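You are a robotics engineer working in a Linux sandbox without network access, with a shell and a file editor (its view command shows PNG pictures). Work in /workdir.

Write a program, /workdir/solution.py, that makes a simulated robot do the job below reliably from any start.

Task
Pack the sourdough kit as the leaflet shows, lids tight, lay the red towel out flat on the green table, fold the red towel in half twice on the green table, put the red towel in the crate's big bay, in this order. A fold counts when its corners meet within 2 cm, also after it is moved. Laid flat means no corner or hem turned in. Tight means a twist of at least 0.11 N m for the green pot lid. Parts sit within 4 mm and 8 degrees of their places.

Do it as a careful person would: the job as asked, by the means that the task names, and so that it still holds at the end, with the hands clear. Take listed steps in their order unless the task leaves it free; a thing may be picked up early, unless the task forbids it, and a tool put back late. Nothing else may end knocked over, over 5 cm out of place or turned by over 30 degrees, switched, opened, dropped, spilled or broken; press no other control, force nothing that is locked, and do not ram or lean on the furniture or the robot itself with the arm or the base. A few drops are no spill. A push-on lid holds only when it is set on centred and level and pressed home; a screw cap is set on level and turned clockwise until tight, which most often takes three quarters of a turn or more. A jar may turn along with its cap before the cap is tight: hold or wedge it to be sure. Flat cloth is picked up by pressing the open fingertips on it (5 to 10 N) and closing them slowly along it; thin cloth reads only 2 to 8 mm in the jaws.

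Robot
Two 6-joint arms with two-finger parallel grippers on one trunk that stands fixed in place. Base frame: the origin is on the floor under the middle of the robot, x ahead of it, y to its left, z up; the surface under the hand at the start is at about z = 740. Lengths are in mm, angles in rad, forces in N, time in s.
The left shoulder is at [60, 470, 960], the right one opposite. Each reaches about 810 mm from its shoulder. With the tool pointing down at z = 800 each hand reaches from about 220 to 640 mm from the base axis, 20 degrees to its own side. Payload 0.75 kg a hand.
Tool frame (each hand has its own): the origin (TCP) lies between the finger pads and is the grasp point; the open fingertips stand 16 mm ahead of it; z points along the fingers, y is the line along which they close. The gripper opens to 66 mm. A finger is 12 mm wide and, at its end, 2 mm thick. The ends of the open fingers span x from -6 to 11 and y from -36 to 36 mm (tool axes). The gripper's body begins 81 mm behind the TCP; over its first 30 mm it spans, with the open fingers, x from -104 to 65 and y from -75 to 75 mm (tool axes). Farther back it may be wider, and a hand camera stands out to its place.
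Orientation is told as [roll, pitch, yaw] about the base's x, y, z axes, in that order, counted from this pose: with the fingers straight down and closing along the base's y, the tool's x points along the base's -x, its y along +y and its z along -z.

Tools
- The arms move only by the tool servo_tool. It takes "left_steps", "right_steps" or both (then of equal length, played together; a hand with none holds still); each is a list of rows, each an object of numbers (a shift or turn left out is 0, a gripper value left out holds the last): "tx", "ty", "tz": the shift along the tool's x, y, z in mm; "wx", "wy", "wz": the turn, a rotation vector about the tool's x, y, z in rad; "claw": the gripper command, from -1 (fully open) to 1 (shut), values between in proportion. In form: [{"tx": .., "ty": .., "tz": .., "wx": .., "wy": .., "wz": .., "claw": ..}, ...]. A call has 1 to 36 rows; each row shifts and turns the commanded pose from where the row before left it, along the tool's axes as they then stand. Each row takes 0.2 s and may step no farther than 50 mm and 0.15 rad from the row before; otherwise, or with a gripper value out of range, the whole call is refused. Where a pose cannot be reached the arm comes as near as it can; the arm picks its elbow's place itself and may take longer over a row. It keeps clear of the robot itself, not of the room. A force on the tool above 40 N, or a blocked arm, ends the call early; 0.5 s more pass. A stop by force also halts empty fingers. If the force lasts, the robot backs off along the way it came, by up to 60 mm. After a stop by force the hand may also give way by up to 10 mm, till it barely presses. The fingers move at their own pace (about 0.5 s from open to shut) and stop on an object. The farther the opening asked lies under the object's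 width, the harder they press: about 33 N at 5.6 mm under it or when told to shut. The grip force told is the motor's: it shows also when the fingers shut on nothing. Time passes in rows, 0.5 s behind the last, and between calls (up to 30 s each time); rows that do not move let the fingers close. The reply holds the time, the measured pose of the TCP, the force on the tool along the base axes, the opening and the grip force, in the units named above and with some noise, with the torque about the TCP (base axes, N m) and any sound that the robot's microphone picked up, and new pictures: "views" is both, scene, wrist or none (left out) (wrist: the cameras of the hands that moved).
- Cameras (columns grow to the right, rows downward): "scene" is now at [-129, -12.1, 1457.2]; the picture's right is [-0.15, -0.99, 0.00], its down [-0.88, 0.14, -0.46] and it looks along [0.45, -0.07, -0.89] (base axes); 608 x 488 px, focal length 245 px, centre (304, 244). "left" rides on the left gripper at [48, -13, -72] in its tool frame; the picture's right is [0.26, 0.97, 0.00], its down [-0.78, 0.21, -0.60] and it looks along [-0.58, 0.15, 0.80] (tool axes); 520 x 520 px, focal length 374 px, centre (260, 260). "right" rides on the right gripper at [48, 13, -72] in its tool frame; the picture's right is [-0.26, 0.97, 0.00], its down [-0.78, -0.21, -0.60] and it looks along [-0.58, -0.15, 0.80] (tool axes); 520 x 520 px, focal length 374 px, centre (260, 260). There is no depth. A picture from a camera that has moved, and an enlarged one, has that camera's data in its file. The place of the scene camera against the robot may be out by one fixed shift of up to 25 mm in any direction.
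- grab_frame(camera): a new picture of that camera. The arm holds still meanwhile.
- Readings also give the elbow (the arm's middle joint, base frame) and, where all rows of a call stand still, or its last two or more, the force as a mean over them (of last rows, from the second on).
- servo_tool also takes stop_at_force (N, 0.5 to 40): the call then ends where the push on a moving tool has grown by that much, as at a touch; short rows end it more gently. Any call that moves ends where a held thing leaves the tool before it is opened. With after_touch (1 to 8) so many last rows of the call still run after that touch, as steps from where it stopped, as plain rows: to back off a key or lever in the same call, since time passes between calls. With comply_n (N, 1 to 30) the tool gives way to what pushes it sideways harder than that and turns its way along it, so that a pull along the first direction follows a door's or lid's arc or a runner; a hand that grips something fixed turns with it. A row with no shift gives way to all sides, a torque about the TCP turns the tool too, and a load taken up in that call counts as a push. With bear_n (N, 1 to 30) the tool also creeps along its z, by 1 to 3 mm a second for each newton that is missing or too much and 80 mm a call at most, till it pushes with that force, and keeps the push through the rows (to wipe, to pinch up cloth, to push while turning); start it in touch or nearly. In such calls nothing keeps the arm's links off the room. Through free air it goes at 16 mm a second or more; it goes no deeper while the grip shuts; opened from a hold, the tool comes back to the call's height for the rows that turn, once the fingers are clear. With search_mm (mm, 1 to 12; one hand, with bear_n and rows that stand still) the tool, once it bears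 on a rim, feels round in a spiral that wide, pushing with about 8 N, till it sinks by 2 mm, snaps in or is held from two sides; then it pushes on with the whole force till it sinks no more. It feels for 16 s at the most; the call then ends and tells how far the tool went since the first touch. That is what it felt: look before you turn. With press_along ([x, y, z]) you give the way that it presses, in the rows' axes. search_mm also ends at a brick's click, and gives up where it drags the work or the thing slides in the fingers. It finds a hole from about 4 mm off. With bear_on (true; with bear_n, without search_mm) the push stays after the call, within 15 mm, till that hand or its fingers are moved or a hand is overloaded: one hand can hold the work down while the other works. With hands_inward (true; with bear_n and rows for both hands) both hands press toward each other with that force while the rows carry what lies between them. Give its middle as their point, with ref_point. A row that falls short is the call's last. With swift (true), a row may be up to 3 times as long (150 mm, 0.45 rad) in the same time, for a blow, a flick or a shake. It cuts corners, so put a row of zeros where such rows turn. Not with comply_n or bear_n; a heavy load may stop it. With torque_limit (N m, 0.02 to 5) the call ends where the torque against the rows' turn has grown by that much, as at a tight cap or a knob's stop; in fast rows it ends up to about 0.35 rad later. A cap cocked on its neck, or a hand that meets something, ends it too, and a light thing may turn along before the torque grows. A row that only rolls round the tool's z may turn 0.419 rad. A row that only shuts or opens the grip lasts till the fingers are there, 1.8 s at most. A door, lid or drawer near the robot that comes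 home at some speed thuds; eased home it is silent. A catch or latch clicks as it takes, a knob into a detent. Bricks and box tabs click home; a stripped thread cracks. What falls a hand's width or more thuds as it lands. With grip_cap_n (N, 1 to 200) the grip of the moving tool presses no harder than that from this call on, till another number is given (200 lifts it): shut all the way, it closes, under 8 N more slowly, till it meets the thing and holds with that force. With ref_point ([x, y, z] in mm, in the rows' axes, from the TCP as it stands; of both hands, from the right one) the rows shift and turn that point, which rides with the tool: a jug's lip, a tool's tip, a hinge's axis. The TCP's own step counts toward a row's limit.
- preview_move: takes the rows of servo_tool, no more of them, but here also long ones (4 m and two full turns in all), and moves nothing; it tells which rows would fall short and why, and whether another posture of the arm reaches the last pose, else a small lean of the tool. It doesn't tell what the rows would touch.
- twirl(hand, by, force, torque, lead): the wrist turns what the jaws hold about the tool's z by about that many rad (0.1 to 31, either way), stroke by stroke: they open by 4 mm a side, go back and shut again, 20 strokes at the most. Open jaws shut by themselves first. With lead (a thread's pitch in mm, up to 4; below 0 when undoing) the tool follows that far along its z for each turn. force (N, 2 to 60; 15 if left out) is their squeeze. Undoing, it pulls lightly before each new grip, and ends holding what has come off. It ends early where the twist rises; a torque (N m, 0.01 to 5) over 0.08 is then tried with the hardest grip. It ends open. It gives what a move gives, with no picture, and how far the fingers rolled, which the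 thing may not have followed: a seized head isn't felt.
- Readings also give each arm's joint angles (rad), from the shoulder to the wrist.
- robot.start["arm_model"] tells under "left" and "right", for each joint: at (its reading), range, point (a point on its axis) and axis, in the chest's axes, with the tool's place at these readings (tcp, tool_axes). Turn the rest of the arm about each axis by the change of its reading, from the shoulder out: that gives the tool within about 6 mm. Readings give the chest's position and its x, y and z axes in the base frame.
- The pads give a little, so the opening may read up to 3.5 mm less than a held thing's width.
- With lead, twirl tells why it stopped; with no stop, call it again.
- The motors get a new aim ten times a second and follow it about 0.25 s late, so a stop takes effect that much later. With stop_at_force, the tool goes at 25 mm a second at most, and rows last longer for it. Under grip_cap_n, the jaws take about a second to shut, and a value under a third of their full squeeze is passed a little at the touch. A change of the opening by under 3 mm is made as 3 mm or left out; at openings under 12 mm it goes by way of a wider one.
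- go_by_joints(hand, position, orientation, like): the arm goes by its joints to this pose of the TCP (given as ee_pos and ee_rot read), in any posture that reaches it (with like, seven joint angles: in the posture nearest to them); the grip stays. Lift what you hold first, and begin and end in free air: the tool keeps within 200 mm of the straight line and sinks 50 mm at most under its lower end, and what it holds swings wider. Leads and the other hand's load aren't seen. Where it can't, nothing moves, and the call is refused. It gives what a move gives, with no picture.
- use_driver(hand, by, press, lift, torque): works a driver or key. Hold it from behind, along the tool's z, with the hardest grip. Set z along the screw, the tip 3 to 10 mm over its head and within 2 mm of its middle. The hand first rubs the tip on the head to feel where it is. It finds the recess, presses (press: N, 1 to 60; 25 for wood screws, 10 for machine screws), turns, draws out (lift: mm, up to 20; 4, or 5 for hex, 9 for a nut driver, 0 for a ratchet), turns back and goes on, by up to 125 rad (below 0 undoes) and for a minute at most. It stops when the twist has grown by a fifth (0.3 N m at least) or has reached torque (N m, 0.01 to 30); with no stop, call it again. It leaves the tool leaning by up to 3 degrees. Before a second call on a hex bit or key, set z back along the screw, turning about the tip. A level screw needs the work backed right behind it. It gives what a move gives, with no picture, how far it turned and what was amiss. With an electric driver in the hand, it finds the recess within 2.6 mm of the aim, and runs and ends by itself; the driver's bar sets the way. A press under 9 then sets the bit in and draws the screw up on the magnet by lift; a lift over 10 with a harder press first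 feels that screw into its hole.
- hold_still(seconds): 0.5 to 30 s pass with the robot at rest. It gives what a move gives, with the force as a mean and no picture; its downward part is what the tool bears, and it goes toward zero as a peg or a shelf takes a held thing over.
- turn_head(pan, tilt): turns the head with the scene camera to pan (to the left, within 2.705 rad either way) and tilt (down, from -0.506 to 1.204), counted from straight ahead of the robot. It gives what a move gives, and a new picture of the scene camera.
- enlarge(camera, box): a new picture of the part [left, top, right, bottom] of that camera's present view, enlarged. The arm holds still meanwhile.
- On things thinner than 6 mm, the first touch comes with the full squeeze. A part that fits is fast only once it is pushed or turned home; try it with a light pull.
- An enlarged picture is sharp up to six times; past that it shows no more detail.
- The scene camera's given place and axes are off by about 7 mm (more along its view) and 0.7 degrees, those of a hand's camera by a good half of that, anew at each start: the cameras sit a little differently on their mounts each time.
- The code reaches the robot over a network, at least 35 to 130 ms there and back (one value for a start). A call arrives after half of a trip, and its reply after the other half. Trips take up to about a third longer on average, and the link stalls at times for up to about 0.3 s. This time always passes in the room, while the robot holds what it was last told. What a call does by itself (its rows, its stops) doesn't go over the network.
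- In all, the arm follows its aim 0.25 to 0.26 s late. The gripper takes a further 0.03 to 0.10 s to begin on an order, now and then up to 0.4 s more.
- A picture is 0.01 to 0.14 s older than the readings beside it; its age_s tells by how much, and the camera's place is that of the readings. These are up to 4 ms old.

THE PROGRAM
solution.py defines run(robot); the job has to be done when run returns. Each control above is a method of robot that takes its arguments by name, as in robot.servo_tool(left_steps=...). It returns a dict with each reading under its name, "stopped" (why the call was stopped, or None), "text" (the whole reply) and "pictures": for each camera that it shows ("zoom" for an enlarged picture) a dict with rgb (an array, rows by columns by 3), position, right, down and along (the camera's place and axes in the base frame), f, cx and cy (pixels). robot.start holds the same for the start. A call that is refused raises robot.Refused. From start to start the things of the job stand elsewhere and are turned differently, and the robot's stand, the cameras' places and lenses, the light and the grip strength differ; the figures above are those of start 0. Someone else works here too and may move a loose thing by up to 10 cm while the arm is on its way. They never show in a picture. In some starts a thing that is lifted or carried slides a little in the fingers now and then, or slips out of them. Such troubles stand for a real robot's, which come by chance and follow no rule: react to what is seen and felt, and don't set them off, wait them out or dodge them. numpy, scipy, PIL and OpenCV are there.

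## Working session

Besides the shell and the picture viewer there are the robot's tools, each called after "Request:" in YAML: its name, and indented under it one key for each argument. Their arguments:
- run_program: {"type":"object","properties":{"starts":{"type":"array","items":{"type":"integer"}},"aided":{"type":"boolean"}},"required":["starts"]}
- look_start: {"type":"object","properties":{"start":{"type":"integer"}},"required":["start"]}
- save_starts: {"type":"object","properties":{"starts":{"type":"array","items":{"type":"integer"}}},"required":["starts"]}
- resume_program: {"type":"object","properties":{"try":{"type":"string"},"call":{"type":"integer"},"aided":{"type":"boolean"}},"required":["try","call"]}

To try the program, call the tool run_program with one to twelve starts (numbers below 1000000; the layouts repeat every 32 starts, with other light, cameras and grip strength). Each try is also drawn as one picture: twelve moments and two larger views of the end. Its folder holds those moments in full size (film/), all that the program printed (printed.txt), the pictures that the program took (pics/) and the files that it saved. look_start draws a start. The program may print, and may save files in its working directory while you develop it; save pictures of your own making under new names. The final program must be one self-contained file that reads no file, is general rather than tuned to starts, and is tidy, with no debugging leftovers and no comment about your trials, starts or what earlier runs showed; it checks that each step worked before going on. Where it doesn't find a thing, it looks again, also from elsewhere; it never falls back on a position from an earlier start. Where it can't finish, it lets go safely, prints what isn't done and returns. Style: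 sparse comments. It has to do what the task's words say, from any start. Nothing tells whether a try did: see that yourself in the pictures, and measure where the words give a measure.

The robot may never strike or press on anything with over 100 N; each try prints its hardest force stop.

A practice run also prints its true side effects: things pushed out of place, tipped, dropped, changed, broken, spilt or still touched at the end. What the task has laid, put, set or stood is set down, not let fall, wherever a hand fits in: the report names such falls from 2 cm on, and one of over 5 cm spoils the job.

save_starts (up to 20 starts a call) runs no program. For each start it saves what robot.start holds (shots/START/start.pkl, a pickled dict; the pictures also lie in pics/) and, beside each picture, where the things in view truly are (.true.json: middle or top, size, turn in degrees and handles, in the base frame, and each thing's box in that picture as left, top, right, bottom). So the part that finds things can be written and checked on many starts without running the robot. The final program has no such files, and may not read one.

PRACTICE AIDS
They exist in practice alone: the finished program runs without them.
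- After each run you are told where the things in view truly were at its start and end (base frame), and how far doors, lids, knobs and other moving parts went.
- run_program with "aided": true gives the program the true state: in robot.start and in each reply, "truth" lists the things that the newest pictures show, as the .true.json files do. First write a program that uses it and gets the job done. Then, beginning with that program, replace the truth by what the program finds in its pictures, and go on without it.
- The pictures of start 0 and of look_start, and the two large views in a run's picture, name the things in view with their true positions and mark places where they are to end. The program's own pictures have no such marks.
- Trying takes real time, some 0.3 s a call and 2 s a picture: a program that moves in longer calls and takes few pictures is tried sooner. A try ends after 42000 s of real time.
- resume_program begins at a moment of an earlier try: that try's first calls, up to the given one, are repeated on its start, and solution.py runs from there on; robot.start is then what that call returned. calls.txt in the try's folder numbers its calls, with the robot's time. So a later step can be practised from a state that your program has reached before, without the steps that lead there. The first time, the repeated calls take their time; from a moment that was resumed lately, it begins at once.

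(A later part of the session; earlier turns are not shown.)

```bash
cd /workdir && sed -n 300,592p src/75_fold.py; cat src/90_run.py
```

```text
                astride = relief.depths(carry(T, np.linspace(TIP - OPEN / 2 * Y, TIP + OPEN / 2 * Y, 12)))[2] > 10
                if cost < np.inf and not cramped and not astride and all(other.query(limb(arm, T))[0].min() > 20 for other in others):
                    options.append((cost + 15 * abs(wrap(yaw - arm.radial(grasp.point))), T))
                    break
        return min(options, key=first, default=(np.inf, None))

    def pinch(self, plan):
        """Pinches the towel where plan(outline) says, farther in after each miss."""
        relief = Relief(self.scene, 'towel')
        for gape in (GAPE, GAPE + 8, OPEN):
            poses, ways = {}, {}
            for arm, grasp in plan(self.look()).items():
                point = grasp.point + 0.7 * (gape - GAPE) * grasp.way
                cost, poses[arm] = self.pinching(arm, grasp._replace(point=point), relief)
                if cost == np.inf:
                    raise Trouble('the towel cannot be reached')
                ways[arm] = poses[arm][:3, 1] * np.sign(poses[arm][:3, 1] @ grasp.way)
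            self.hands.approach(poses, gape)
            if self.hands.pinch(poses, ways, gape):
                return
            self.hands.let_go(poses)
        raise Trouble('the fingers miss the towel')

    def first_grip(self, outline):
        """The handiest tip."""
        relief = Relief(self.scene, 'towel')
        tips = sorted(outline.tips, key=lambda tip: tip.angle)[:3]
        tips += [outline.extreme(way)._replace(angle=np.pi, hem=None) for way in (Y, -Y, -X)]
        tips += [outline.extreme(unit(X + Y))._replace(angle=0)] * self.folded
        middle = outline.points.mean(0)
        tips += [Tip((middle + point) / 2 - 35 * X, -X, 2 * np.pi, None) for point in (middle, *outline.middles())]
        _, arm, tip = min(((self.pinching(arm, tip_grasp(tip), relief)[0] / 3 + tip.angle / DEG + 30 * (tip.hem is None)
                            + 100 * (tip.point[0] < 265), arm, tip) for arm in self.rig.arms for tip in tips), key=first)
        return {arm: tip_grasp(tip)}

    def regrip(self, outline):
        """A hand that holds a long hem which lies on top keeps it, and the other hand takes its end.

        Failing that, the latest grip is kept, and the other hand takes the trailing corner on its side."""
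        holding, span, relief = self.hands.holding, self.hands.span(), Relief(self.scene, 'towel')
        if 0 < span < LONG and outline.lies_open():
            return self.hands.let_go(self.rig.arms)
        other = dict(itertools.permutations(self.rig.arms))
        ends = [(outline.hem_end(keeper.tip), keeper) for keeper in holding]
        options = [(self.pinching(other[keeper], tip_grasp(end), relief)[0], end, keeper) for end, keeper in ends if end]
        _, end, keeper = min([(np.inf, None, holding[-1])] + options, key=first)
        arm = other[keeper]
        log('REGRIP', arm.side, bool(end), [int(min(o[0], 999)) for o in options])  #DBG
        if arm in holding:
            self.hands.let_go([arm])
            if not end and span < LONG and outline.area < 0.33:
                return
        self.pinch(lambda outline: {arm: tip_grasp(outline.hem_end(keeper.tip) or end if end else outline.trailing(arm))})

    def hanging(self, x, ys, z, least=0):
        return {arm: reaching(arm, np.array([x, y, TABLE + max(z, 15)]), downward(-arm.sign * 50 * DEG), least)
                for arm, y in ys.items()}

    def stretch(self):
        """Moves the hands apart till the towel holds them back; returns their places across the lane."""
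        middle, span = self.origin[1], max(self.hands.span(), 200)
        while span < 520:
            self.hands.move(self.hanging(430, {arm: middle + arm.sign * span / 2 for arm in self.rig.arms}, 420))
            if self.hands.span() < span - 8:
                break
            span += 20
        log('span', span, self.hands.span())  #DBG
        return {arm: middle + arm.sign * (self.hands.span() / 2 + 1) for arm in self.rig.arms}

    def hanging_length(self):
        try:
            outline, top = self.look(), self.hands.holding[0].tip
        except Trouble:
            return 200  # too short to hang into the picture
        eye, lowest = outline.view.eye, outline.extreme(-X).point
        bottom = eye + (lowest - eye) * (top[0] - 8 - eye[0]) / (lowest[0] - eye[0])
        log('length', top[2] - bottom[2], top)  #DBG
        return np.clip(top[2] - bottom[2], 150, 490)

    def trail(self):
        """Lets the towel hang and draws it away over the table, so that its lowest part trails toward the robot."""
        holding, self.scene.towel[:] = self.hands.holding, 0
        top = max(arm.tip[2] for arm in holding) + 60
        self.hands.move({arm: reaching(arm, np.r_[arm.tip[:2], top], arm.tool[:3, :3]) for arm in holding})
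        if len(holding) == 1:
            lanes = [{holding[0]: holding[0].sign * y} for y in (70, 0, 0, 40, 130)]
            self.hands.move(self.hanging(390, lanes.pop(0), 540), rest=3)
        else:
            lanes = [self.stretch()] * 4
        length = self.hanging_length()
        self.hands.move(self.hanging(232, lanes[0], length + 35), rest=3)
        self.hands.move(*[self.hanging(x, ys, length + z, 24)
                          for (x, z), ys in zip(((240, 15), (410, -65), (583, -290)), lanes[1:])], speed=160)

    def lift(self, drape, plan, height=2):
        """Lifts the towel by the two points that plan(outline, deeper) gives, farther in after each miss."""
        for deeper in (0, 2, 4, 6):
            outline = self.look(height)
            drape.approach(*plan(outline, deeper))
            if outline.has_moved(self.picture()):
                log('MOVED')  #DBG
                self.rig.park()
            elif drape.pick_up():
                return drape
        raise Trouble('the fingers miss the towel')

    def spread(self, outline, held, edge):
        """Lifts the towel by the corners of one edge and lays it out so that they form that or the other edge."""
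        def plan(outline, deeper):
            left, right = (tip.point for tip in outline.ends(held))
            along = (26 + deeper) * unit(left - right)
            return np.array([left - along, right + along]) + held * np.cross(along, Z)

        depth = SHORT if held == edge else np.clip(outline.sides[1::2].max(), SHORT - 50, SHORT)
        sheet = self.lift(Sheet(self.hands, depth - 44, held), plan)
        if outline.hem(held)[0] < LONG - 12:
            sheet.stretch()
        sheet.turned_over = held != edge
        if edge == NEAR:
            sheet.comb()
        sheet.lay(self.origin + (44 if edge == NEAR else depth - 44) * X, 0, 5, edge)
        if sheet.turned_over:
            self.hands.let_go(self.rig.arms)
        else:
            sheet.smooth_out()

    def iron(self, outline, corners, pull=0, height=2):
        """Strokes flat a corner for each hand: the inner fingertip pins the cloth, the outer one skims over it."""
        relief, poses, ways = Relief(self.scene, 'towel'), {}, {}
        for k in corners:
            arm, corner, lack = self.rig.arms[k < 2], outline.corners[k], outline.lacks()[k]
            way = unit(outline.corners.mean(0) - corner)
            inside = np.clip(lack + max(44, lack + 8), 56, 130)
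            cost, T = self.pinching(arm, Grasp(corner + (inside - 35) * way, way, 30), relief)
            if cost < np.inf and all(norm(gap(T, other)[:3]) > 220 for other in poses.values()):
                ways[arm] = way = unit(T[:3, 1] * (T[:3, 1] @ way))
                poses[arm] = pose(corner + inside * way, spin(3 * DEG * np.cross(Z, way)) @ T[:3, :3]) @ pose(-TIP)
        if not poses:
            return outline
        self.hands.approach(poses, 0)
        self.hands.smooth_out(poses, ways, 62, pull * (len(poses) == 2))
        return self.look(height)

    def smooth(self, outline, landed):
        """Irons the corners of the edge that landed last; a towel in shape is drawn taut and ironed crosswise."""
        if not outline.measures(LONG, SHORT, 32):
            return self.iron(outline, [k for k in ((0, 3) if landed == NEAR else (1, 2)) if outline.ears()[k]])
        for pair in ([0, 2], [1, 3]):
            slack = np.hypot(LONG, SHORT) - norm(np.subtract(*outline.corners[pair]))
            lacks = outline.lacks()
            outline = self.iron(outline, pair, np.clip(slack / 2, 0, 12) + 5)
            outline = self.iron(outline, [k for k in pair if outline.ears()[k] and outline.lacks()[k] < lacks[k] - 5])
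        return outline

    def neaten(self, outline):
        """Lifts the open towel by a sound edge and lays it out anew; tells whether it got flat.

        A corner that neither ironing nor combing brings out is tucked under, so the towel is then turned over."""
        moves = [(FAR, FAR)]
        while True:
            landed = -moves[-1][1]
            outline = self.smooth(outline, landed)
            ears = outline.ears()
            log('NEATEN', landed, ears, outline.is_whole(NEAR), outline.is_whole(FAR), '%.0f' % outline.hem(landed)[0], outline.is_flat())  #DBG
            if outline.is_flat() or len(moves) > 6 or outline.area < 0.55 or outline.hem(landed)[0] < 0.7 * LONG:
                return outline.is_flat()
            if outline.is_whole(NEAR) and not ears[[0, 3]].any() and moves[-2:] != [(NEAR, NEAR)] * 2:
                moves.append((NEAR, NEAR))
            elif ears.any() and outline.measures(LONG, SHORT, 20) and moves[-1] != (FAR, NEAR):
                moves.append((FAR, NEAR))
            else:
                moves.append((landed, landed))
            log('SPREAD', {(1, 1): 'N', (-1, 1): 'X', (-1, -1): 'F'}[moves[-1]])  #DBG
            self.spread(outline, *moves[-1])
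            outline = self.look()

    def flatten(self, deadline):
        setbacks = 0
        while self.rig.reply['time_s'] < deadline and setbacks < 5:
            try:
                outline = self.look()
                if self.hands.holding:
                    self.regrip(outline)
                elif outline.lies_open() and self.neaten(outline):
                    return
                else:
                    self.pinch(self.first_grip)
                setbacks, self.folded = 0, False
            except Trouble:
                log('TROUBLE', _sys.exc_info()[1])  #DBG
                keepers = [arm for arm in self.hands.holding if arm.width > ONE_LAYER and not setbacks][:1]
                self.hands.let_go([arm for arm in self.rig.arms if arm not in keepers])
                setbacks += 1
                if not keepers:
                    self.scene.survey()
            while self.hands.holding:
                try:
                    self.trail()
                    break
                except Trouble:
                    log('TROUBLE', _sys.exc_info()[1])  #DBG
                    self.hands.let_go(sorted(self.hands.holding, key=lambda arm: arm.width)[:1])
        raise Trouble('the towel does not lie flat')

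    def take_off_crate(self):
        """Moves the towel to the lane if it lies in or on the crate."""
        if (footprint(carry(self.scene.crate.T, 0.9 * CRATE_CORNERS)) * self.scene.towel > 0).sum() > 200:
            self.pinch(self.first_grip)
            arm = self.hands.holding[0]
            way = (min(arm.tip[0], 480), arm.tip[1], 200), (380, 0, 400), (400, 110, 200)
            self.hands.move(*[self.hanging(x, {arm: y}, z) for x, y, z in way])
            self.hands.let_go([arm])
            self.scene.survey()

    def halve(self, drape, sides, margins):
        """Lifts the towel by the middles of two sides, so that both halves hang.

        The half that will lie below goes round the fingertips, so it is given a little more length."""
        def plan(outline, deeper):
            left, right = outline.middles()[sides]
            along = unit(left - right)
            return np.array([left - (margins[0] + deeper) * along, right + margins[1] * along]) + 6 * np.cross(along, Z)

        return self.lift(drape, plan, 3)

    def fold_lengthwise(self):
        """Leaves the doubled towel aslant, so that each hand reaches the middle of one long side."""
        x, angle = max(self.origin[0] + 52, 355), 25 * DEG
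        drape = self.halve(Drape(self.hands, (SHORT - GAPE) / 2), [3, 1], (18, 18))
        drape.comb()
        drape.lay(np.array([x, 0.4 * x - 50, TABLE]) + GAPE / 2 * heading(angle), angle, 15)
        self.hands.slip_off(-heading(angle))
        self.folded = True
        outline = self.iron(self.look(4), [1, 2], height=4)
        log('fold1', np.int32(outline.stripe_depths(*outline.corners[[1, 2]])), outline.ears(), outline.is_whole(FAR))  #DBG
        if not outline.is_halved():
            raise Trouble('the first fold is uneven')

    def fold_across(self):
        """Leaves the new crease toward the robot."""
        drape = self.halve(Drape(self.hands, (LONG - GAPE) / 2, doubled=True), [2, 0], (24, 12))
        drape.comb()
        drape.fling(np.array([self.origin[0] + 42, 40, TABLE]))
        both_layers = self.rig.left.width > TWO_LAYERS
        self.hands.slip_off(-X)
        if not (self.look(8).is_quartered(13) and both_layers):
            raise Trouble('the second fold is uneven')

    def towing(self, arm, T, way):
        """The tool poses that tow the folded towel, held at the edge that faces that way, over the wall into the bay."""
        C, angle, past = self.scene.crate.T, bearing(way), -np.inf
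        axle, path = carry(T, TIP) - 130 * way, []
        while past < 196:
            turn = wrap(bearing(carry(C, (carry(inverse(C), axle)[1] - 110) * Y) - axle) - angle)
            angle += np.clip(turn, -0.1, 0.1)
            axle = axle + 14 * heading(angle) * (abs(turn) < 0.3)
            point = axle + 130 * heading(angle)
            past = 195 - carry(inverse(C), point)[1]
            point[2] = TABLE + np.interp(past, (-110, -30, 25, 80, 130, 196), (14, 85, 85, 52, 42, 13))
            path.append(reaching(arm, point, spin((angle - bearing(way)) * Z) @ T[:3, :3]))
        return path

    def tow(self, arm, outline, facing, deeper):
        """Pinches the middle of the crease that faces about that way, and tows the towel into the bay."""
        sides = zip(np.roll(outline.corners, 1, 0), outline.corners)
        way, middle = max(((np.cross(unit(b - a), Z), (a + b) / 2) for a, b in sides), key=lambda side: side[0] @ facing)
        R = spin(8 * DEG * np.cross(Z, way)) @ downward(bearing(way) + np.pi / 2)
        T = reaching(arm, middle - (28 + deeper) * way - 12 * Z, R, 0, bearing(way) + np.pi / 2, 0.8)
        T = shifted(T, GAPE / 2 * way)
        self.hands.approach({arm: T}, GAPE)
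        if outline.has_moved(self.picture()) or not self.hands.pinch({arm: T}, {arm: -way}, GAPE):
            raise Trouble('the fingers miss the folded towel')
        self.hands.move(*[{arm: T} for T in self.towing(arm, pose(arm.tip, R) @ pose(-TIP), way)], speed=160)
        snap(self.rig, 'towed')  #DBG
        self.hands.slip_off(-self.scene.crate.T[:3, 1], 12)

    def stow(self):
        arm, facing, self.folded = self.rig.right, -X, False
        for deeper in range(0, 10, 2):
            self.scene.survey()
            outline = self.look(14)
            in_bay = (np.abs(carry(inverse(self.scene.crate.T), outline.points) - Crate.BAY) < 135).all(1)
            if not outline.is_quartered(30 if in_bay.any() else 15) or in_bay.any() != in_bay.all():
                break
            if in_bay.all():
                return
            try:
                self.tow(arm, outline, facing, deeper)
            except Trouble:
                log('TROUBLE', _sys.exc_info()[1])  #DBG
                facing = -arm.tool[:3, 1] if self.hands.holding else facing
                self.hands.let_go([arm])
        raise Trouble('the towel does not lie folded in the bay')
# ---------------------------------------------------------------- the job

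PATIENCE = 3000.0  # seconds after which the towel is not begun again


def put_towel_away(scene, packer, folder):
    """Begins again with laying the towel out whenever a later step comes out wrong."""
    with contextlib.suppress(Trouble):
        packer.set_rest_aside()
        folder.hands.level()
    deadline = scene.rig.reply['time_s'] + PATIENCE
    for tries_left in reversed(range(8)):
        try:
            folder.take_off_crate()
            packer.push_crate_aside()
            checkpoint(scene, 'aside')  #DBG
            folder.flatten(deadline)
            checkpoint(scene, 'flat')  #DBG
            folder.fold_lengthwise()
            checkpoint(scene, 'fold1')  #DBG
            folder.fold_across()
            checkpoint(scene, 'fold2')  #DBG
            return folder.stow()
        except Trouble:
            log('TOWEL TROUBLE', _sys.exc_info()[1])  #DBG
            folder.hands.let_go(scene.rig.arms)
            scene.survey()
            if not tries_left:
                raise


def run(robot):
    rig = Rig(robot)
    scene = Scene(rig)
    packer, folder = Packer(rig, scene), Folder(rig, scene)
    undone = 'the kit is not packed, and the towel is not folded and put away'
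    try:
        scene.survey()
        gauge(scene)  #DBG
        scene.calibrate()
        packer.pack()
        checkpoint(scene, 'packed')  #DBG
        undone = 'the towel is not folded and put away'
        put_towel_away(scene, packer, folder)
        print('Done: the kit is packed, and the folded towel lies in the bay.')
    except Trouble as trouble:
        print(f'Not done: {undone} ({trouble}).')
    try:
        packer.let_go()
        packer.put_rest_back()
    except Trouble as trouble:
        print(f'Not done: tidying up ({trouble}).')
```

```bash
cd /workdir && cat src/50_scene.py
```

```text
# ---------------------------------------------------------------- what is on the table

POTS = (('green', 52, 62), ('yellow', 47, 56), ('purple', 42, 50), ('blue', 37, 44))
CELL = 4.0
GRID = np.stack(np.meshgrid(np.arange(140, 1080, CELL), np.arange(-920, 800, CELL), TABLE, indexing='ij'), -1)[:, :, 0]
STILL = spread(.4, .4, 0, 0, 0, .1)
LOOSE = spread(12, 12, 0, 0, 0, 8)
HALF_TURN = pose(R=spin(np.pi * Z))


def disk(radius):
    return cv2.getStructuringElement(cv2.MORPH_ELLIPSE, (2 * radius + 1,) * 2)


def morph(mask, operation, radius):
    return cv2.morphologyEx(np.uint8(mask), operation, disk(radius)) > 0


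def cells(points):
    return np.clip(np.rint((points[..., :2] - GRID[0, 0, :2]) / CELL), 0, np.array(GRID.shape[:2]) - 1).astype(np.int32)


def footprint(points):
    hull = cv2.convexHull(cells(points)[:, ::-1].copy())
    return cv2.fillConvexPoly(np.zeros(GRID.shape[:2], np.float32), hull, 1.0)


class Scene:
    """The things on the table, as last seen."""

    def __init__(self, rig):
        self.rig = rig
        self.table, self.crate = Table(), Crate()
        self.pots, self.lids = [], []
        for (tint, width, height), (x, y, _) in zip(POTS, Crate.HOLES):
            r = width / 2
            self.pots.append(Thing(tint + ' pot', tint, [drum(r + .1, .4, height - 14), drum(r - 2.6, 20, height - 1.3)],
                                   [((0, 0, height), r - 4.6)], pose([x, y, Crate.FLOOR])))
            self.lids.append(Thing(tint + ' lid', tint, [drum(r + .85, 0, 14.5)],
                                   seat=pose([x, y, Crate.FLOOR + height - 11])))
        self.brush = Thing('brush', 'wood', [drum(18.3, .4, 22), drum(19, 22, 31.5), drum(12.5, 42, 53.5)],
                           seat=pose([*Crate.HOLES[4][:2], Crate.FLOOR]))
        self.scraper = Thing('scraper', 'white', [block((-40, -2, 0), (40, 2, 60))],
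                             seat=pose(Crate.SLOT + Crate.FLOOR * Z))
        self.rest = Thing('scraper rest', 'wood', [block((-40, -20, 0), (40, 20, 6)), block((-36, -7, 6), (36, 7, 18))])
        self.rest.width, self.rest.turns = 14, 1
        self.parts = [self.scraper, self.brush] + self.pots + self.lids
        self.packed = []
        self.towel = self.leaflet = self.home = None

    @property
    def known(self):
        return [thing for thing in [self.crate, self.rest] + self.parts if thing.T is not None]

    def on_table(self, points, margin=0.0):
        return (np.abs(carry(inverse(self.table.T), points)[..., :2]) < self.table.solids[0][1][:2] - margin).all(-1)

    def overview(self):
        low, high, _ = self.table.solids[0]
        corners = [[x, y, z] for x, z in ((low[0] - 15, 0), (high[0], 45)) for y in (low[1] - 20, high[1] + 20)]
        return self.rig.overview(carry(self.table.T, corners), 1080)

    def find_table(self, pan, nod):
        """Finds the table and the crate, and from their edges the scene camera's true pose."""
        self.rig.face(pan, nod)
        head = self.rig.head
        patches = blobs(morph(sample(head.tint('table'), head.project(GRID)) > 0.5, cv2.MORPH_OPEN, 3), 10000)
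        if not patches:
            raise Trouble('the green table is not in view')
        low, high = np.percentile(GRID[patches[0]], (0.5, 99.5), axis=0)
        self.table.T = standing([high[0] - 345, (low[1] + high[1]) / 2])
        view = self.overview()
        doubt, free = spread(1, 1, 20, 1.5, 1.5, 1.5), spread(80, 80, 0, 0, 0, 0)
        align(view, {self.table: free}, (), doubt, (40, 30, 20, 10, 6, 3), head.T)
        self.find_crate(view)
        align(view, {self.table: free, self.crate: LOOSE}, [self.crate], doubt, (4, 2, 2), head.T)
        head.T = view.T
        return view

    def best_place(self, view, thing, guesses, reach=24):
        """Tries the guessed poses and leaves the thing at the best; returns how well it fits there."""
        options = []
        others = self.known
        for thing.T in guesses:
            score, shift = match(view, [(thing.tint, trace(view, thing, others))], reach)
            middle = thing.middle
            options.append((score, shifted(thing.T, view.onto(view.project(middle) + shift, middle[2]) - middle)))
        fits = []
        for score, thing.T in sorted(options, key=lambda option: -option[0])[:4]:
            found = align(view, {thing: LOOSE}, others)[0][thing]
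            if thing is self.crate:
                fits.append(((score + found) / 2, thing.T))
            else:
                found = align(view, {thing: LOOSE}, others, reaches=(2, 2), any_edge=True)[0][thing]
                fits.append(((score + 3 * found) / 4 * overlap(view, thing, others), thing.T))
        score, thing.T = max(fits, key=first, default=(0, None))
        return score

    def find_crate(self, view):
        warm = (np.abs(view.chroma - np.float32([.28, -.42])) < (.21, .32)).all(2).astype(np.float32)
        plan = (sample(warm, view.project(GRID + 18 * Z)) > 0.5) & self.on_table(GRID)
        guesses = []
        for patch in blobs(morph(ndimage.binary_fill_holes(plan), cv2.MORPH_OPEN, 4), 2000)[:1]:
            centre, (a, b), angle = cv2.minAreaRect(np.float32(GRID[patch][:, :2]))
            guesses = [standing(centre, (angle + 90 * (a > b) + half + more) * DEG)
                       for half in (0, 180) for more in (-4, -2, 0, 2, 4)]
        if self.crate.T is not None:
            guesses.append(self.crate.T)
        if self.best_place(view, self.crate, guesses) < 0.35:
            raise Trouble('the crate is not in view')
        self.follow_crate()

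    def follow_crate(self):
        for part in self.packed:
            part.T = self.crate.T @ part.seat

    def ground(self, point):
        """The height of what lies under the point."""
        x, y, _ = carry(inverse(self.crate.T), point)
        if abs(x) < 126 and abs(y) < 195:
            return TABLE + (Crate.DECK if y < -65 else Crate.FLOOR)
        return TABLE + 3 * (self.towel[tuple(cells(point))] > 30)

    def postures(self, view, part, pixel, fallen):
        """The poses in which the part may stand or lie where that pixel shows it."""
        rise = part.width / 2 if fallen else part.height / 2 + 6 * (part is self.scraper and not part.was_held)
        z = TABLE + Crate.DECK
        for _ in range(2):
            z = min(z, self.ground(view.onto(pixel, z + rise)))
        middle = view.onto(pixel, z + rise)
        if not self.on_table(middle) or any(norm(other.middle - middle) < 30 for other in self.known
                                            if other.tint == part.tint and other is not self.crate):
            return []
        yaws = range(-180, 0, 15) if not part.is_round else range(0, 360, 20) if fallen else [0]
        return [part.posed(middle, yaw * DEG, fallen) for yaw in yaws]

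    def find_part(self, view, part, pixels=None, trust=0.1):
        """Looks for the part where it was, and standing or lying at the pixels or at any patch of its tint."""
        options = [({'wood': 0.48, 'white': 0.33}.get(part.tint, 0.24), None)]
        if pixels is None:
            marked = morph(view.tint(part.tint) > 0.5, cv2.MORPH_OPEN, 1)
            sizes, centres = cv2.connectedComponentsWithStats(np.uint8(marked))[2:]
            pixels = centres[(sizes[:, 4] > 120) & (sizes[:, 4] < 15000)]
        if part.T is not None:
            options.append((self.best_place(view, part, [part.T], 30) + trust, part.T))
        for fallen in (False, True)[:1 + (part.height > 20)]:
            part.T = None
            guesses = [T for pixel in pixels for T in self.postures(view, part, pixel, fallen)]
            if part.was_held and part in self.parts and not fallen:
                guesses.append(self.crate.T @ part.seat)
            options.append((self.best_place(view, part, guesses) - fallen * (0.04 if part.was_held else 0.15), part.T))
        log('  find', part.name, [round(float(o[0]), 2) for o in options[1:]])  #DBG
        part.T = max(options, key=first)[1]

    def find_rest(self, view):
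        """Its home is where it last stood with the scraper in it."""
        blade, before = self.scraper.T, self.rest.T
        if blade is not None and not self.scraper.was_held and tilt(blade) < 0.5:
            self.rest.T = self.home = shifted(blade, -6 * Z)
        elif before is not None:
            self.find_part(view, self.rest)
            found = before if self.rest.T is None else self.rest.T
            self.rest.T = found if found[:3, 0] @ before[:3, 0] > 0 else found @ HALF_TURN

    def find_clutter(self, view):
        """Estimates the heights of the towel and of the leaflet, which leans away from its foot."""
        inside = self.on_table(GRID, 12)
        self.towel = np.zeros(GRID.shape[:2], np.float32)
        red = (sample(view.tint('red'), view.project(GRID + 12 * Z)) > 0.5) & inside
        for patch in blobs(morph(red, cv2.MORPH_CLOSE, 4), 300):
            self.towel[patch] = np.minimum(15 + 1.5 * CELL * ndimage.distance_transform_edt(patch), 60)[patch]
        self.leaflet = np.zeros_like(self.towel)
        white = (sample(view.tint('white'), view.project(GRID)) > 0.5) & inside
        for patch in blobs(morph(morph(white, cv2.MORPH_CLOSE, 1), cv2.MORPH_OPEN, 2), 1200):
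            behind = np.cumsum(footprint(GRID[patch]), axis=0) * CELL
            self.leaflet = np.maximum(self.leaflet, np.minimum(2.8 * behind, 280), dtype=np.float32)

    def check_seat(self, view, part):
        """Takes a part off the packed ones if it clearly lies somewhere else."""
        self.find_part(view, part, trust=0.35)
        if part.T is not None and norm(part.middle - carry(self.crate.T @ part.seat, part.height / 2 * Z)) > 35:
            log('UNPACKED', part.name)  #DBG
            self.packed.remove(part)
        self.follow_crate()

    def look_around(self):
        """A picture of the table that shows the crate, with the head turned anew if need be."""
        if self.table.T is not None:
            with contextlib.suppress(Trouble):
                view = self.overview()
                self.find_crate(view)
                return view
        for pan, nod in ((0.0, 0.85), (-0.25, 0.95), (0.25, 0.75)):
            with contextlib.suppress(Trouble):
                return self.find_table(pan, nod)
        raise Trouble('the green table with the crate is nowhere to be seen')

    def survey(self, handled=None):
        """Looks at the whole table with the arms out of the way."""
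        self.rig.park()
        view = self.look_around()
        self.find_clutter(view)
        if handled in self.packed:
            self.check_seat(view, handled)
        wanted = [part for part in self.pots + self.lids + [self.brush, self.scraper] if part not in self.packed]
        for part in wanted:
            self.find_part(view, part)
        align(view, {part: LOOSE for part in wanted if part.T is not None}, self.known)
        self.find_rest(view)
        show('survey', view, self.known + [self.table], self.known)  #DBG

    def search(self):
        """Looks for the parts that the scene camera misses through the hands' cameras."""
        for (x, y), arm in itertools.product(((300, 330), (270, 60), (480, 220), (480, 520)), self.rig.arms):
            missing = [part for part in self.parts if part.T is None]
            if not missing:
                return
            spot = np.array([x, arm.sign * y, 1030])
            self.rig.park([other for other in self.rig.arms if other is not arm])
            arm.go(reaching(arm, spot, downward(arm.radial(spot))), rest=2)
            view = arm.picture()
            Fingers(arm.width).mask(view)
            view.T = arm.tool @ arm.mount
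            for part in missing:
                self.find_part(view, part)
            show('search', view, self.known, self.known)  #DBG

    def sight(self, arm, target=None, view=None):
        """Looks through the hand's camera: places what it holds and the target, and learns the arm's errors.

        Returns the share of each thing's outline that was seen."""
        view = view or arm.picture()
        view.T = arm.mount
        Fingers(arm.width).mask(view)
        held = self.check_hold(arm, view) if arm.load and arm.load.is_round else 0
        expected, slopes = arm.camera_model()
        doubt = slopes @ arm.doubt @ slopes.T + spread(.3, .3, .3, .08, .08, .08)
        others = self.known
        marks = [thing for thing in others if all(a.load is not thing for a in self.rig.arms)]
        view.T, reaches = expected, (6, 4, 2.5, 2)
        if np.trace(doubt[3:, 3:]) > (0.8 * DEG) ** 2 or np.trace(doubt[:3, :3]) > 4 ** 2:
            aim(view, marks, others, 88, range(-9, 10, 3))
            aim(view, marks, others, 16, range(-2, 3))
            reaches = (20, 14, 10, 8) + reaches
        elif target is self.crate or target is self.rest:
            self.best_place(view, target, [target.T], 30)
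        elif target is not None:
            self.find_part(view, target, [view.project(target.middle)])
            if target.T is None:
                show('lost', view)  #DBG
                raise Trouble(f'the {target.name} is no longer where it was')
        loose = {thing: LOOSE if thing is target else spread(1.5, 1.5, 1, 1, 1, .1) if thing in self.packed else STILL
                 for thing in marks}
        found, left = align(view, {**loose, self.table: spread(.4, .4, .3, 0, 0, .03)}, others, doubt, reaches, expected)
        change = gap(expected, view.T)
        if max(found.values()) > 0.6 and change @ np.linalg.solve(doubt, change) < 40:
            gain = arm.doubt @ slopes.T @ np.linalg.inv(doubt)
            arm.errors += gain @ change
            arm.doubt -= gain @ (doubt - left) @ gain.T
            arm.doubt[6:9, 6:9] += 0.02 * np.eye(3)
        log('  sight', arm.side, tw(change), 'chi %.1f' % (change @ np.linalg.solve(doubt, change)), 'held %.2f' % held, {t.name: round(float(f), 1) for t, f in found.items() if f > 0 or t is target})  #DBG
        if arm.load:
            arm.load.T, found[arm.load] = arm.tool @ arm.hold, held
        if target is not None:
            seen = arm.tool @ arm.mount @ inverse(view.T) @ target.T
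            target.T = shifted(target.T, (seen[:3, 3] - target.foot) * (1, 1, 0))
        show(arm.side, view, others + [self.table], others)  #DBG
        self.follow_crate()
        return found

    def check_hold(self, arm, view):
        """Finds how a round part sits in the fingers, where it may have slid or pivoted."""
        part, fits = arm.load, []
        pivoted = [pose(PAD, spin(angle * DEG * Y)) @ pose(-PAD) @ arm.hold for angle in range(-24, 25, 3)]
        for poses in ([arm.hold], pivoted):
            slide(view, part, poses, np.array([[x, 0, z] for x in range(-8, 9) for z in range(-8, 11)]))
            found = align(view, {part: spread(2, 1, 2, 2, 3, 1)}, reaches=(7, 5, 3, 2, 2), any_edge=True)[0][part]
            fits.append((found, part.T))
        found, hold = max(fits, key=first)
        part.T = hold; log('  hold', part.name, '%.2f' % found, tw(gap(arm.hold, part.T)), '%.2f %.2f' % (fits[0][0], fits[1][0])); show('hold', view, [part])  #DBG
        if found > 0.6:
            arm.hold = hold
        part.T = arm.tool @ arm.hold
        return found

    def follow_moved_crate(self):
        """Finds the crate again near its last place, while an arm may hide some of it."""
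        guesses = [self.crate.T @ pose(R=spin(angle * DEG * Z)) for angle in range(-30, 31, 3)]
        if self.best_place(self.overview(), self.crate, guesses, 120) < 0.3:
            raise Trouble('the crate is not in view')
        self.follow_crate()

    def check_blade(self, arm):
        """Finds from the scene camera how the scraper sits in the fingers; tells whether enough of it shows."""
        part, fits = arm.load, []
        part.T = arm.tool @ arm.hold
        view = self.rig.overview(part.middle + [[-20, -20, -20], [20, 20, 20]], 1400)
        axes = np.kron(np.eye(2), part.T[:3, :3])
        for angle in range(-30, 31, 10):
            part.T = arm.tool @ pose(PAD, spin(angle * DEG * Y)) @ pose(-PAD) @ arm.hold
            found = align(view, {part: axes @ spread(6, .3, 6, .1, 8, .1) @ axes.T}, reaches=(20, 14, 9, 6, 4, 2.5))[0][part]
            fits.append((found - abs(angle) / 250, inverse(arm.tool) @ part.T))
        found, hold = max(fits, key=first)
        part.T = arm.tool @ hold; log('  blade', '%.2f' % found, tw(gap(arm.hold, hold))); show('blade', view, [part])  #DBG
        if found > 0.35:
            arm.hold = hold
        part.T = arm.tool @ arm.hold
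        truth(part)  #DBG
        return found > 0.35

    def calibrate(self):
        """Shows each hand's camera the things on its side from several poses."""
        parts = np.mean([part.foot for part in self.parts if part.T is not None], 0)
        marks = {self.rig.left: parts, self.rig.right: carry(self.crate.T, -80 * Y)}
        stations = []
        for turn, lean, back, z in ((0, 0, 150, 1010), (-60, 0, 120, 930), (0, 28, 190, 920), (60, 0, 120, 930)):
            goals = {}
            for arm, mark in marks.items():
                yaw = arm.radial(mark) + turn * DEG
                spot = (mark - back * heading(yaw) - arm.shoulder)[:2]
                spot = arm.shoulder[:2] + unit(spot) * np.clip(norm(spot), 240 + 3 * lean, 430)
                goals[arm] = pose([*spot, z], downward(bearing(mark[:2] - spot + 40 * heading(yaw)[:2]), lean * DEG))
            self.rig.go(goals, rest=2)
            stations.append((self.rig.reply, {arm: arm.picture() for arm in marks}))
        for arm in marks:
            arm.find_mount([views[arm] for _, views in stations])
        for self.rig.reply, views in stations:
            for arm, view in views.items():
                self.sight(arm, view=view)
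        self.recentre()

    def recentre(self):
        """A shift that both arms seem to have is the scene camera's."""
        offset = np.mean([arm.errors[6:9] for arm in self.rig.arms], 0) * (1, 1, 0)
        for arm in self.rig.arms:
            arm.errors[6:9] -= offset
        for thing in [self.rig.head, self.table] + self.known:
            thing.T = shifted(thing.T, -offset)
        self.survey()
        gauge(self)  #DBG
```

```bash
cd /workdir && sed -n 1,290p src/60_kit.py
```

```text
# ---------------------------------------------------------------- packing the kit

CRATE_CORNERS = np.array([[-126, -195, 0], [126, -195, 0], [126, 195, 0], [-126, 195, 0.0]])
CRATE_BASE = CRATE_CORNERS * (0.45, 0.6, 0) - 25 * Y  # what has to stay over the table
LEANS = 0, 10, 20, 27, 34, 40, 46
HOLE_DEPTH = Crate.DECK - Crate.FLOOR
ASIDE = np.array([-0.4, 1, 0])  # the way out of the towel's lane


def holding(part, lean):
    """The pose of a part in the tool frame when the tool leans that many degrees from its axis."""
    height = max(part.height - 20, 27.5) if part.height > 20 else 7 + lean / 30 if part.is_round else 13
    R = downward(0, lean * DEG)
    return inverse(pose(height * Z - R @ PAD, R))


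def holding_blade(lean):
    """The same for the standing scraper, held by one end; below 0 the hand's camera is on top."""
    R = downward(np.pi * (lean < 0), lean * DEG)
    return inverse(pose([-28, 0, 46] - R @ PAD, R))


def holding_flat(lean, end):
    """The same for the scraper lying flat, held by its long edges near one end."""
    R = spin(-np.pi / 2 * X) @ downward(np.pi * (lean * end > 0), lean * DEG)
    return inverse(pose([18 * end, abs(lean) / 8 - 1.8, 30] - R @ TIP, R))


def dragged(C, point, by):
    """Where a crate at C comes to when it is dragged a short way by a point of it."""
    centre = carry(C, -30 * Y)
    lever = np.cross(Z, carry(C, point) - centre) / 160
    shift = np.linalg.solve(np.eye(3) + np.outer(lever, lever), by)
    return pose(centre + shift, spin(lever @ shift / 160 * Z)) @ pose(-centre) @ C


class Packer:
    def __init__(self, rig, scene):
        self.rig, self.scene = rig, scene

    def seat(self, part):
        return self.scene.crate.T @ part.seat

    def relief(self, part):
        """What is in the way of the hand that moves this part."""
        return Relief(self.scene, part, *[pot for pot, lid in zip(self.scene.pots, self.scene.lids) if lid is part])

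    def holds(self, part, source, target):
        if part is self.scene.rest:
            return [holding(part, lean) @ turn for lean in range(-36, 46, 9) for turn in (pose(), HALF_TURN)]
        if part is self.scene.scraper:
            return ([holding_blade(lean) for lean in (43, -38)] if tilt(source) < 1 else
                    [holding_flat(lean, end) for lean in range(-35, 46, 10) for end in (1, -1)])
        if target[2, 3] > TABLE + 4 and tilt(target) < 1:
            return [holding(part, lean) for lean in LEANS[:1 if part is self.scene.lids[0] else 4] if tilt(source) < 1]
        leans = LEANS if tilt(source) < 1 else np.outer((38, 46, 54, 62, 75, 90, 105, 120, 135), (1, -1)).ravel()
        return [holding(part, lean) for lean in leans]

    def transfer(self, relief, arm, part, *places):
        """The cost and the hold of the arm's best way to take the part at the first place and bring it to the last."""
        best = np.inf, None
        for hold in self.holds(part, places[0], places[-1]):
            cost = 0
            for place, play in zip(places, (22, 10)):
                if cost < best[0]:
                    effort, T = relief.best_pose(arm, part, place, hold, play)
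                    cost += effort if T is None or part is self.scene.scraper else effort + 20 * (np.pi - tilt(T))
            best = min(best, (cost, hold), key=first)
        return best

    def free_spots(self, relief, room, count=40):
        """Free places on the table, those first that both arms reach best."""
        free = (relief.heights < TABLE + 1) & self.scene.on_table(GRID, 10)
        space = ndimage.distance_transform_edt(free)[::4, ::4] * CELL
        spots, space = GRID[::4, ::4][space > room], space[space > room]
        beyond = [np.maximum(norm((spots - arm.shoulder)[:, :2], axis=1) - 570, 0) for arm in self.rig.arms]
        spots = spots[np.argsort(beyond[0] + 1.3 * beyond[1] - 2 * np.minimum(space, room + 25))]
        for _ in range(count):
            if len(spots):
                yield standing(spots[0])
                spots = spots[norm(spots - spots[0], axis=1) > 30]

    def waypoints(self, relief, part):
        """Places on the table from which the part is better off, each with the cost of going on from there."""
        right, fallen = self.rig.right, tilt(part.T) > 1
        for spot in itertools.chain(self.free_spots(relief, part.radius + 14, 25), self.free_spots(relief, part.radius + 4, 25)):
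            onward = self.transfer(relief, right, part, spot, self.seat(part))[0]
            distance, now = (norm((T[:3, 3] - right.shoulder)[:2]) for T in (spot, part.T))
            if fallen or norm(spot[:3, 3] - part.foot) > 30 and (onward < np.inf or distance < now - 40):
                yield (onward if onward < np.inf else max(distance - 400, 150)), spot
        for spot in self.free_spots(relief, part.height / 2 + 22, 25 * fallen):
            for arm in self.rig.arms:
                yield 250, part.posed(spot[:3, 3] + part.radius * Z, arm.radial(spot[:3, 3]) - np.pi / 2, True)

    def next_hop(self, part):
        """The arm, the hold and the place (None for its seat) of the part's next move."""
        relief, right = self.relief(part), self.rig.right
        best, tried = (*self.transfer(relief, right, part, part.T, self.seat(part)), right, None), 0
        for onward, spot in self.waypoints(relief, part):
            if best[0] < 45 + 8 * tried:
                break
            for arm in self.rig.arms:
                effort, hold = self.transfer(relief, arm, part, part.T, spot)
                best = min(best, (35 + effort + onward, hold, arm, spot), key=first)
                tried += hold is not None
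        cost, hold, arm, spot = best
        if hold is None:
            raise Trouble(f'no hand can take the {part.name}')
        log('hop', part.name, part.foot, arm.side, 'lean %.0f' % (180 - tilt(hold) / DEG), 'to', spot if spot is None else spot[:3, 3], 'cost %.0f' % cost)  #DBG
        return arm, hold, spot

    def take(self, arm, part, hold):
        """Picks the part up, unless the hand's camera shows it to lie otherwise; tells which."""
        before = part.T
        T = None if hold is None else self.relief(part).best_pose(arm, part, part.T, hold, 22)[1]
        if T is None:
            raise Trouble(f'the {part.name} cannot be reached')
        rise = max(part.top + 14 - carry(T, TIP)[2], 24)
        self.rig.park([other for other in self.rig.arms if other is not arm])
        arm.grip(part.girth(hold) + 22)
        Relief(self.scene).travel({arm: shifted(T, rise * Z)})
        self.scene.sight(arm, part)
        change = gap(before, settled(before, part.T) if part.is_round else part.T)
        if norm(change[:3]) > 7 or norm(change[3:]) > 0.25:
            return False
        T = nudged(before, change) @ inverse(before) @ T
        truth(part)  #DBG
        arm.go(shifted(T, (rise - 6) * Z), shifted(T, 14 * Z), speed=70)
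        if arm.lower(shifted(T, -2 * Z) if part.top - carry(T, TIP)[2] < 5 else T, stride=5, push=8) > 5:
            raise Trouble(f'the fingers do not pass the {part.name}')
        if arm.miss(T)[2] < -2.5:
            arm.go(T, speed=20, rest=1)
        log('taking', part.name, arm.miss(T))  #DBG
        self.clasp(arm, part)
        arm.go(shifted(T, 18 * Z), speed=50)
        arm.check_load()
        return True

    def clasp(self, arm, part):
        hold = inverse(arm.tool) @ part.T
        girth, middle = part.girth(hold), carry(hold, part.height / 2 * Z)
        arm.grip(girth + 9)
        arm.grip(0, 3)
        log('took', part.name, arm.width)  #DBG
        if not max(girth - 6, 1) < arm.width < girth + 3:
            raise Trouble(f'the fingers missed the {part.name}')
        if not part.is_round:
            across = hold[:3, np.abs(hold[1, :3]).argmax()]
            hold = pose(middle, spin(np.cross(across, np.sign(across[1]) * Y))) @ pose(-middle) @ hold
        arm.load, arm.hold, part.was_held = part, shifted(hold, -middle[1] * Y), True

    def release(self, arm, away=40 * Z):
        if arm.load:
            arm.load.T = arm.tool @ arm.hold
        arm.load = None
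        arm.grip(min(arm.width + 11, OPEN), 2)
        arm.go(shifted(arm.tool, away), speed=120)

    def over_spot(self, relief, arm, spot):
        """The cost and the tool pose of having the load just over the spot, even if the fingertips stand out below it."""
        return relief.best_pose(arm, arm.load, shifted(spot, 8 * Z), arm.hold, 8)

    def put_down(self, arm, spot):
        part = arm.load
        relief = Relief(self.scene, part)
        T = self.over_spot(relief, arm, spot)[1]
        if T is None:
            raise Trouble(f'no room to set the {part.name} down')
        relief.travel({arm: shifted(T, 8 * Z)})
        self.scene.sight(arm)
        spot = settled(T @ arm.hold, spot)
        T = spot @ inverse(arm.hold)
        arm.go(shifted(T, 7 * Z), speed=50)
        arm.lower(shifted(T, -2 * Z), arm.hold[:3, 3], stride=4, push=5)
        log('put', part.name, arm.miss(T))  #DBG
        self.release(arm)
        truth(part)  #DBG
        part.T = spot

    def over_seat(self, arm, height):
        """Brings the held part over its seat and looks at both; returns the tool pose that seats it."""
        part, crate = arm.load, self.scene.crate
        for _ in range(4):
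            relief, before = self.relief(part), crate.T
            T = relief.best_pose(arm, part, self.seat(part), arm.hold, 8)[1]
            if T is None:
                raise Trouble(f'the seat of the {part.name} cannot be reached')
            if norm(arm.miss(T)[:2]) < 15:
                arm.go(shifted(arm.tool, (height - arm.miss(T)[2]) * Z), shifted(T, height * Z), speed=70, rest=2)
                arm.check_load()
            else:
                Relief(self.scene, part).travel({arm: shifted(T, height * Z)})
            if self.scene.sight(arm, crate)[crate] < 0.5:
                self.scene.follow_moved_crate()
            elif norm(self.seat(part)[:3, 3] - carry(before, part.seat[:3, 3])) < 8:
                truth(part)  #DBG
                return crate.T @ inverse(before) @ T
        raise Trouble('the crate keeps moving')

    def insert(self, arm):
        """Lowers the held pot, brush or lid into its seat."""
        part = arm.load
        depth = 11 if part in self.scene.lids else HOLE_DEPTH
        for attempt in range(9):
            T = self.over_seat(arm, depth + 22)
            T = settled(T @ arm.hold, self.seat(part)) @ inverse(arm.hold)
            goal = shifted(T, 1.4 * (attempt % 4 > 0) * heading(2.3 * attempt + 0.6) - 2 * Z)
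            arm.go(shifted(goal, (depth + 15) * Z), speed=50)
            left = arm.lower(goal, arm.hold[:3, 3], push=5.5, gate=depth + 3.5) - 2
            log('inserted', part.name, attempt, '%.1f' % left)  #DBG
            seated(self, part)  #DBG
            arm.check_load()
            if left < depth - 4:
                return
        raise Trouble(f'the {part.name} does not go into its seat')

    def push(self, arm, forces):
        """Presses down ever harder till a lid snaps on; tells whether it did."""
        start = arm.aim = arm.tool
        for force in forces:
            if 'snap' in self.rig.sounds or not arm.press(force, start):
                break
            log('  press', force, arm.miss(start), self.rig.reply['right_ft_force'])  #DBG
            if arm.miss(start)[2] < -5:
                break
        arm.press(0, arm.tool)
        return 'snap' in self.rig.sounds

    def press_lid(self, arm):
        """Presses the lid home, first as it is held, then with the shut fingertips."""
        part = arm.load
        snapped = self.push(arm, (8, 14, 20))
        seated(self, part)  #DBG
        self.release(arm, 32 * Z)
        if not snapped:
            arm.grip(0)
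            T = shifted(arm.tool, carry(self.seat(part), part.height * Z) - carry(arm.tool, TIP))
            arm.go(shifted(T, 12 * Z), speed=50)
            arm.lower(T, push=4)
            snapped = self.push(arm, (14, 20, 25, 30, 34))
            seated(self, part)  #DBG
            arm.go(shifted(T, 40 * Z), speed=120)
        if not snapped:
            raise Trouble(f'the {part.name} does not snap on')

    def regrip_lid(self, arm, part):
        """Takes the lid on its pot anew, with the hand upright and turned back."""
        arm.grip(OPEN)
        arm.go(shifted(arm.tool, 20 * Z), speed=80)
        arm.roll(-2.6 - arm.angles[5], 0.35)
        R = downward(bearing(-arm.tool[:3, 0]))
        T = pose(self.seat(part)[:3, 3] + 9 * Z - R @ (1, 0, PAD[2]), R)
        arm.go(shifted(T, 14 * Z), speed=60)
        arm.lower(T, stride=4, push=12)
        log('  regrasp', arm.miss(T))  #DBG
        arm.grip(0, 3)

    def screw_lid(self, arm):
        """Turns the lid on, bearing down so that the pot turns along only once the lid is tight."""
        part, twists, tight = arm.load, [], False
        for force in (12, 15, 18, 21, 24):
            if twists or tilt(arm.tool) < 176 * DEG or arm.angles[5] > 2:
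                self.regrip_lid(arm, part)
            start = arm.aim = arm.tool
            arm.press(force, start)
            while arm.angles[5] < 2.3 and not tight:
                twists.append(abs(arm.roll(0.42)['right_ft_torque'][2]))
                log('  turn %.2f' % arm.angles[5], arm.miss(start, 0 * Z), twists[-1], arm.width, [(t['yaw'], t['foot_top_z'][0], t['tilt']) for t in map(DBG['truth'].get, ('green pot lid', 'starter pot')) if t])  #DBG
                tight = len(twists) > 12 and min(twists[-3:]) > np.percentile(twists, 35) + 0.14
            arm.aim = arm.tool
            arm.press(0, arm.tool)
            if tight:
                break
        self.release(arm)
        if not tight:
            raise Trouble(f'the {part.name} does not come tight')

    def blade_hold(self):
        """The cost and the hold of the right hand's best way to put the scraper into its slot."""
        part = self.scene.scraper
        return self.transfer(self.relief(part), self.rig.right, part, self.seat(part))

    def hand_over(self, giver, taker, hold):
        """The hands meet over the middle of the table, and the taker grips the scraper's free end."""
        part, relief = giver.load, self.relief(giver.load)
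        hold = max((hold, hold @ HALF_TURN), key=lambda hold: norm(gap(inverse(hold), inverse(giver.hold))[:3]))
        R = Rotation.align_vectors([[0, -arm.sign, -1.1] for arm in (giver, taker)], [giver.hold[2, :3], hold[2, :3]])[0]
        place = pose([390, 0, TABLE], R.as_matrix())
        place[2, 3] += max(relief.depths(carry(place, next(part.corners())))[-1] + 25, 80)
        relief.travel({giver: place @ inverse(giver.hold)})
```

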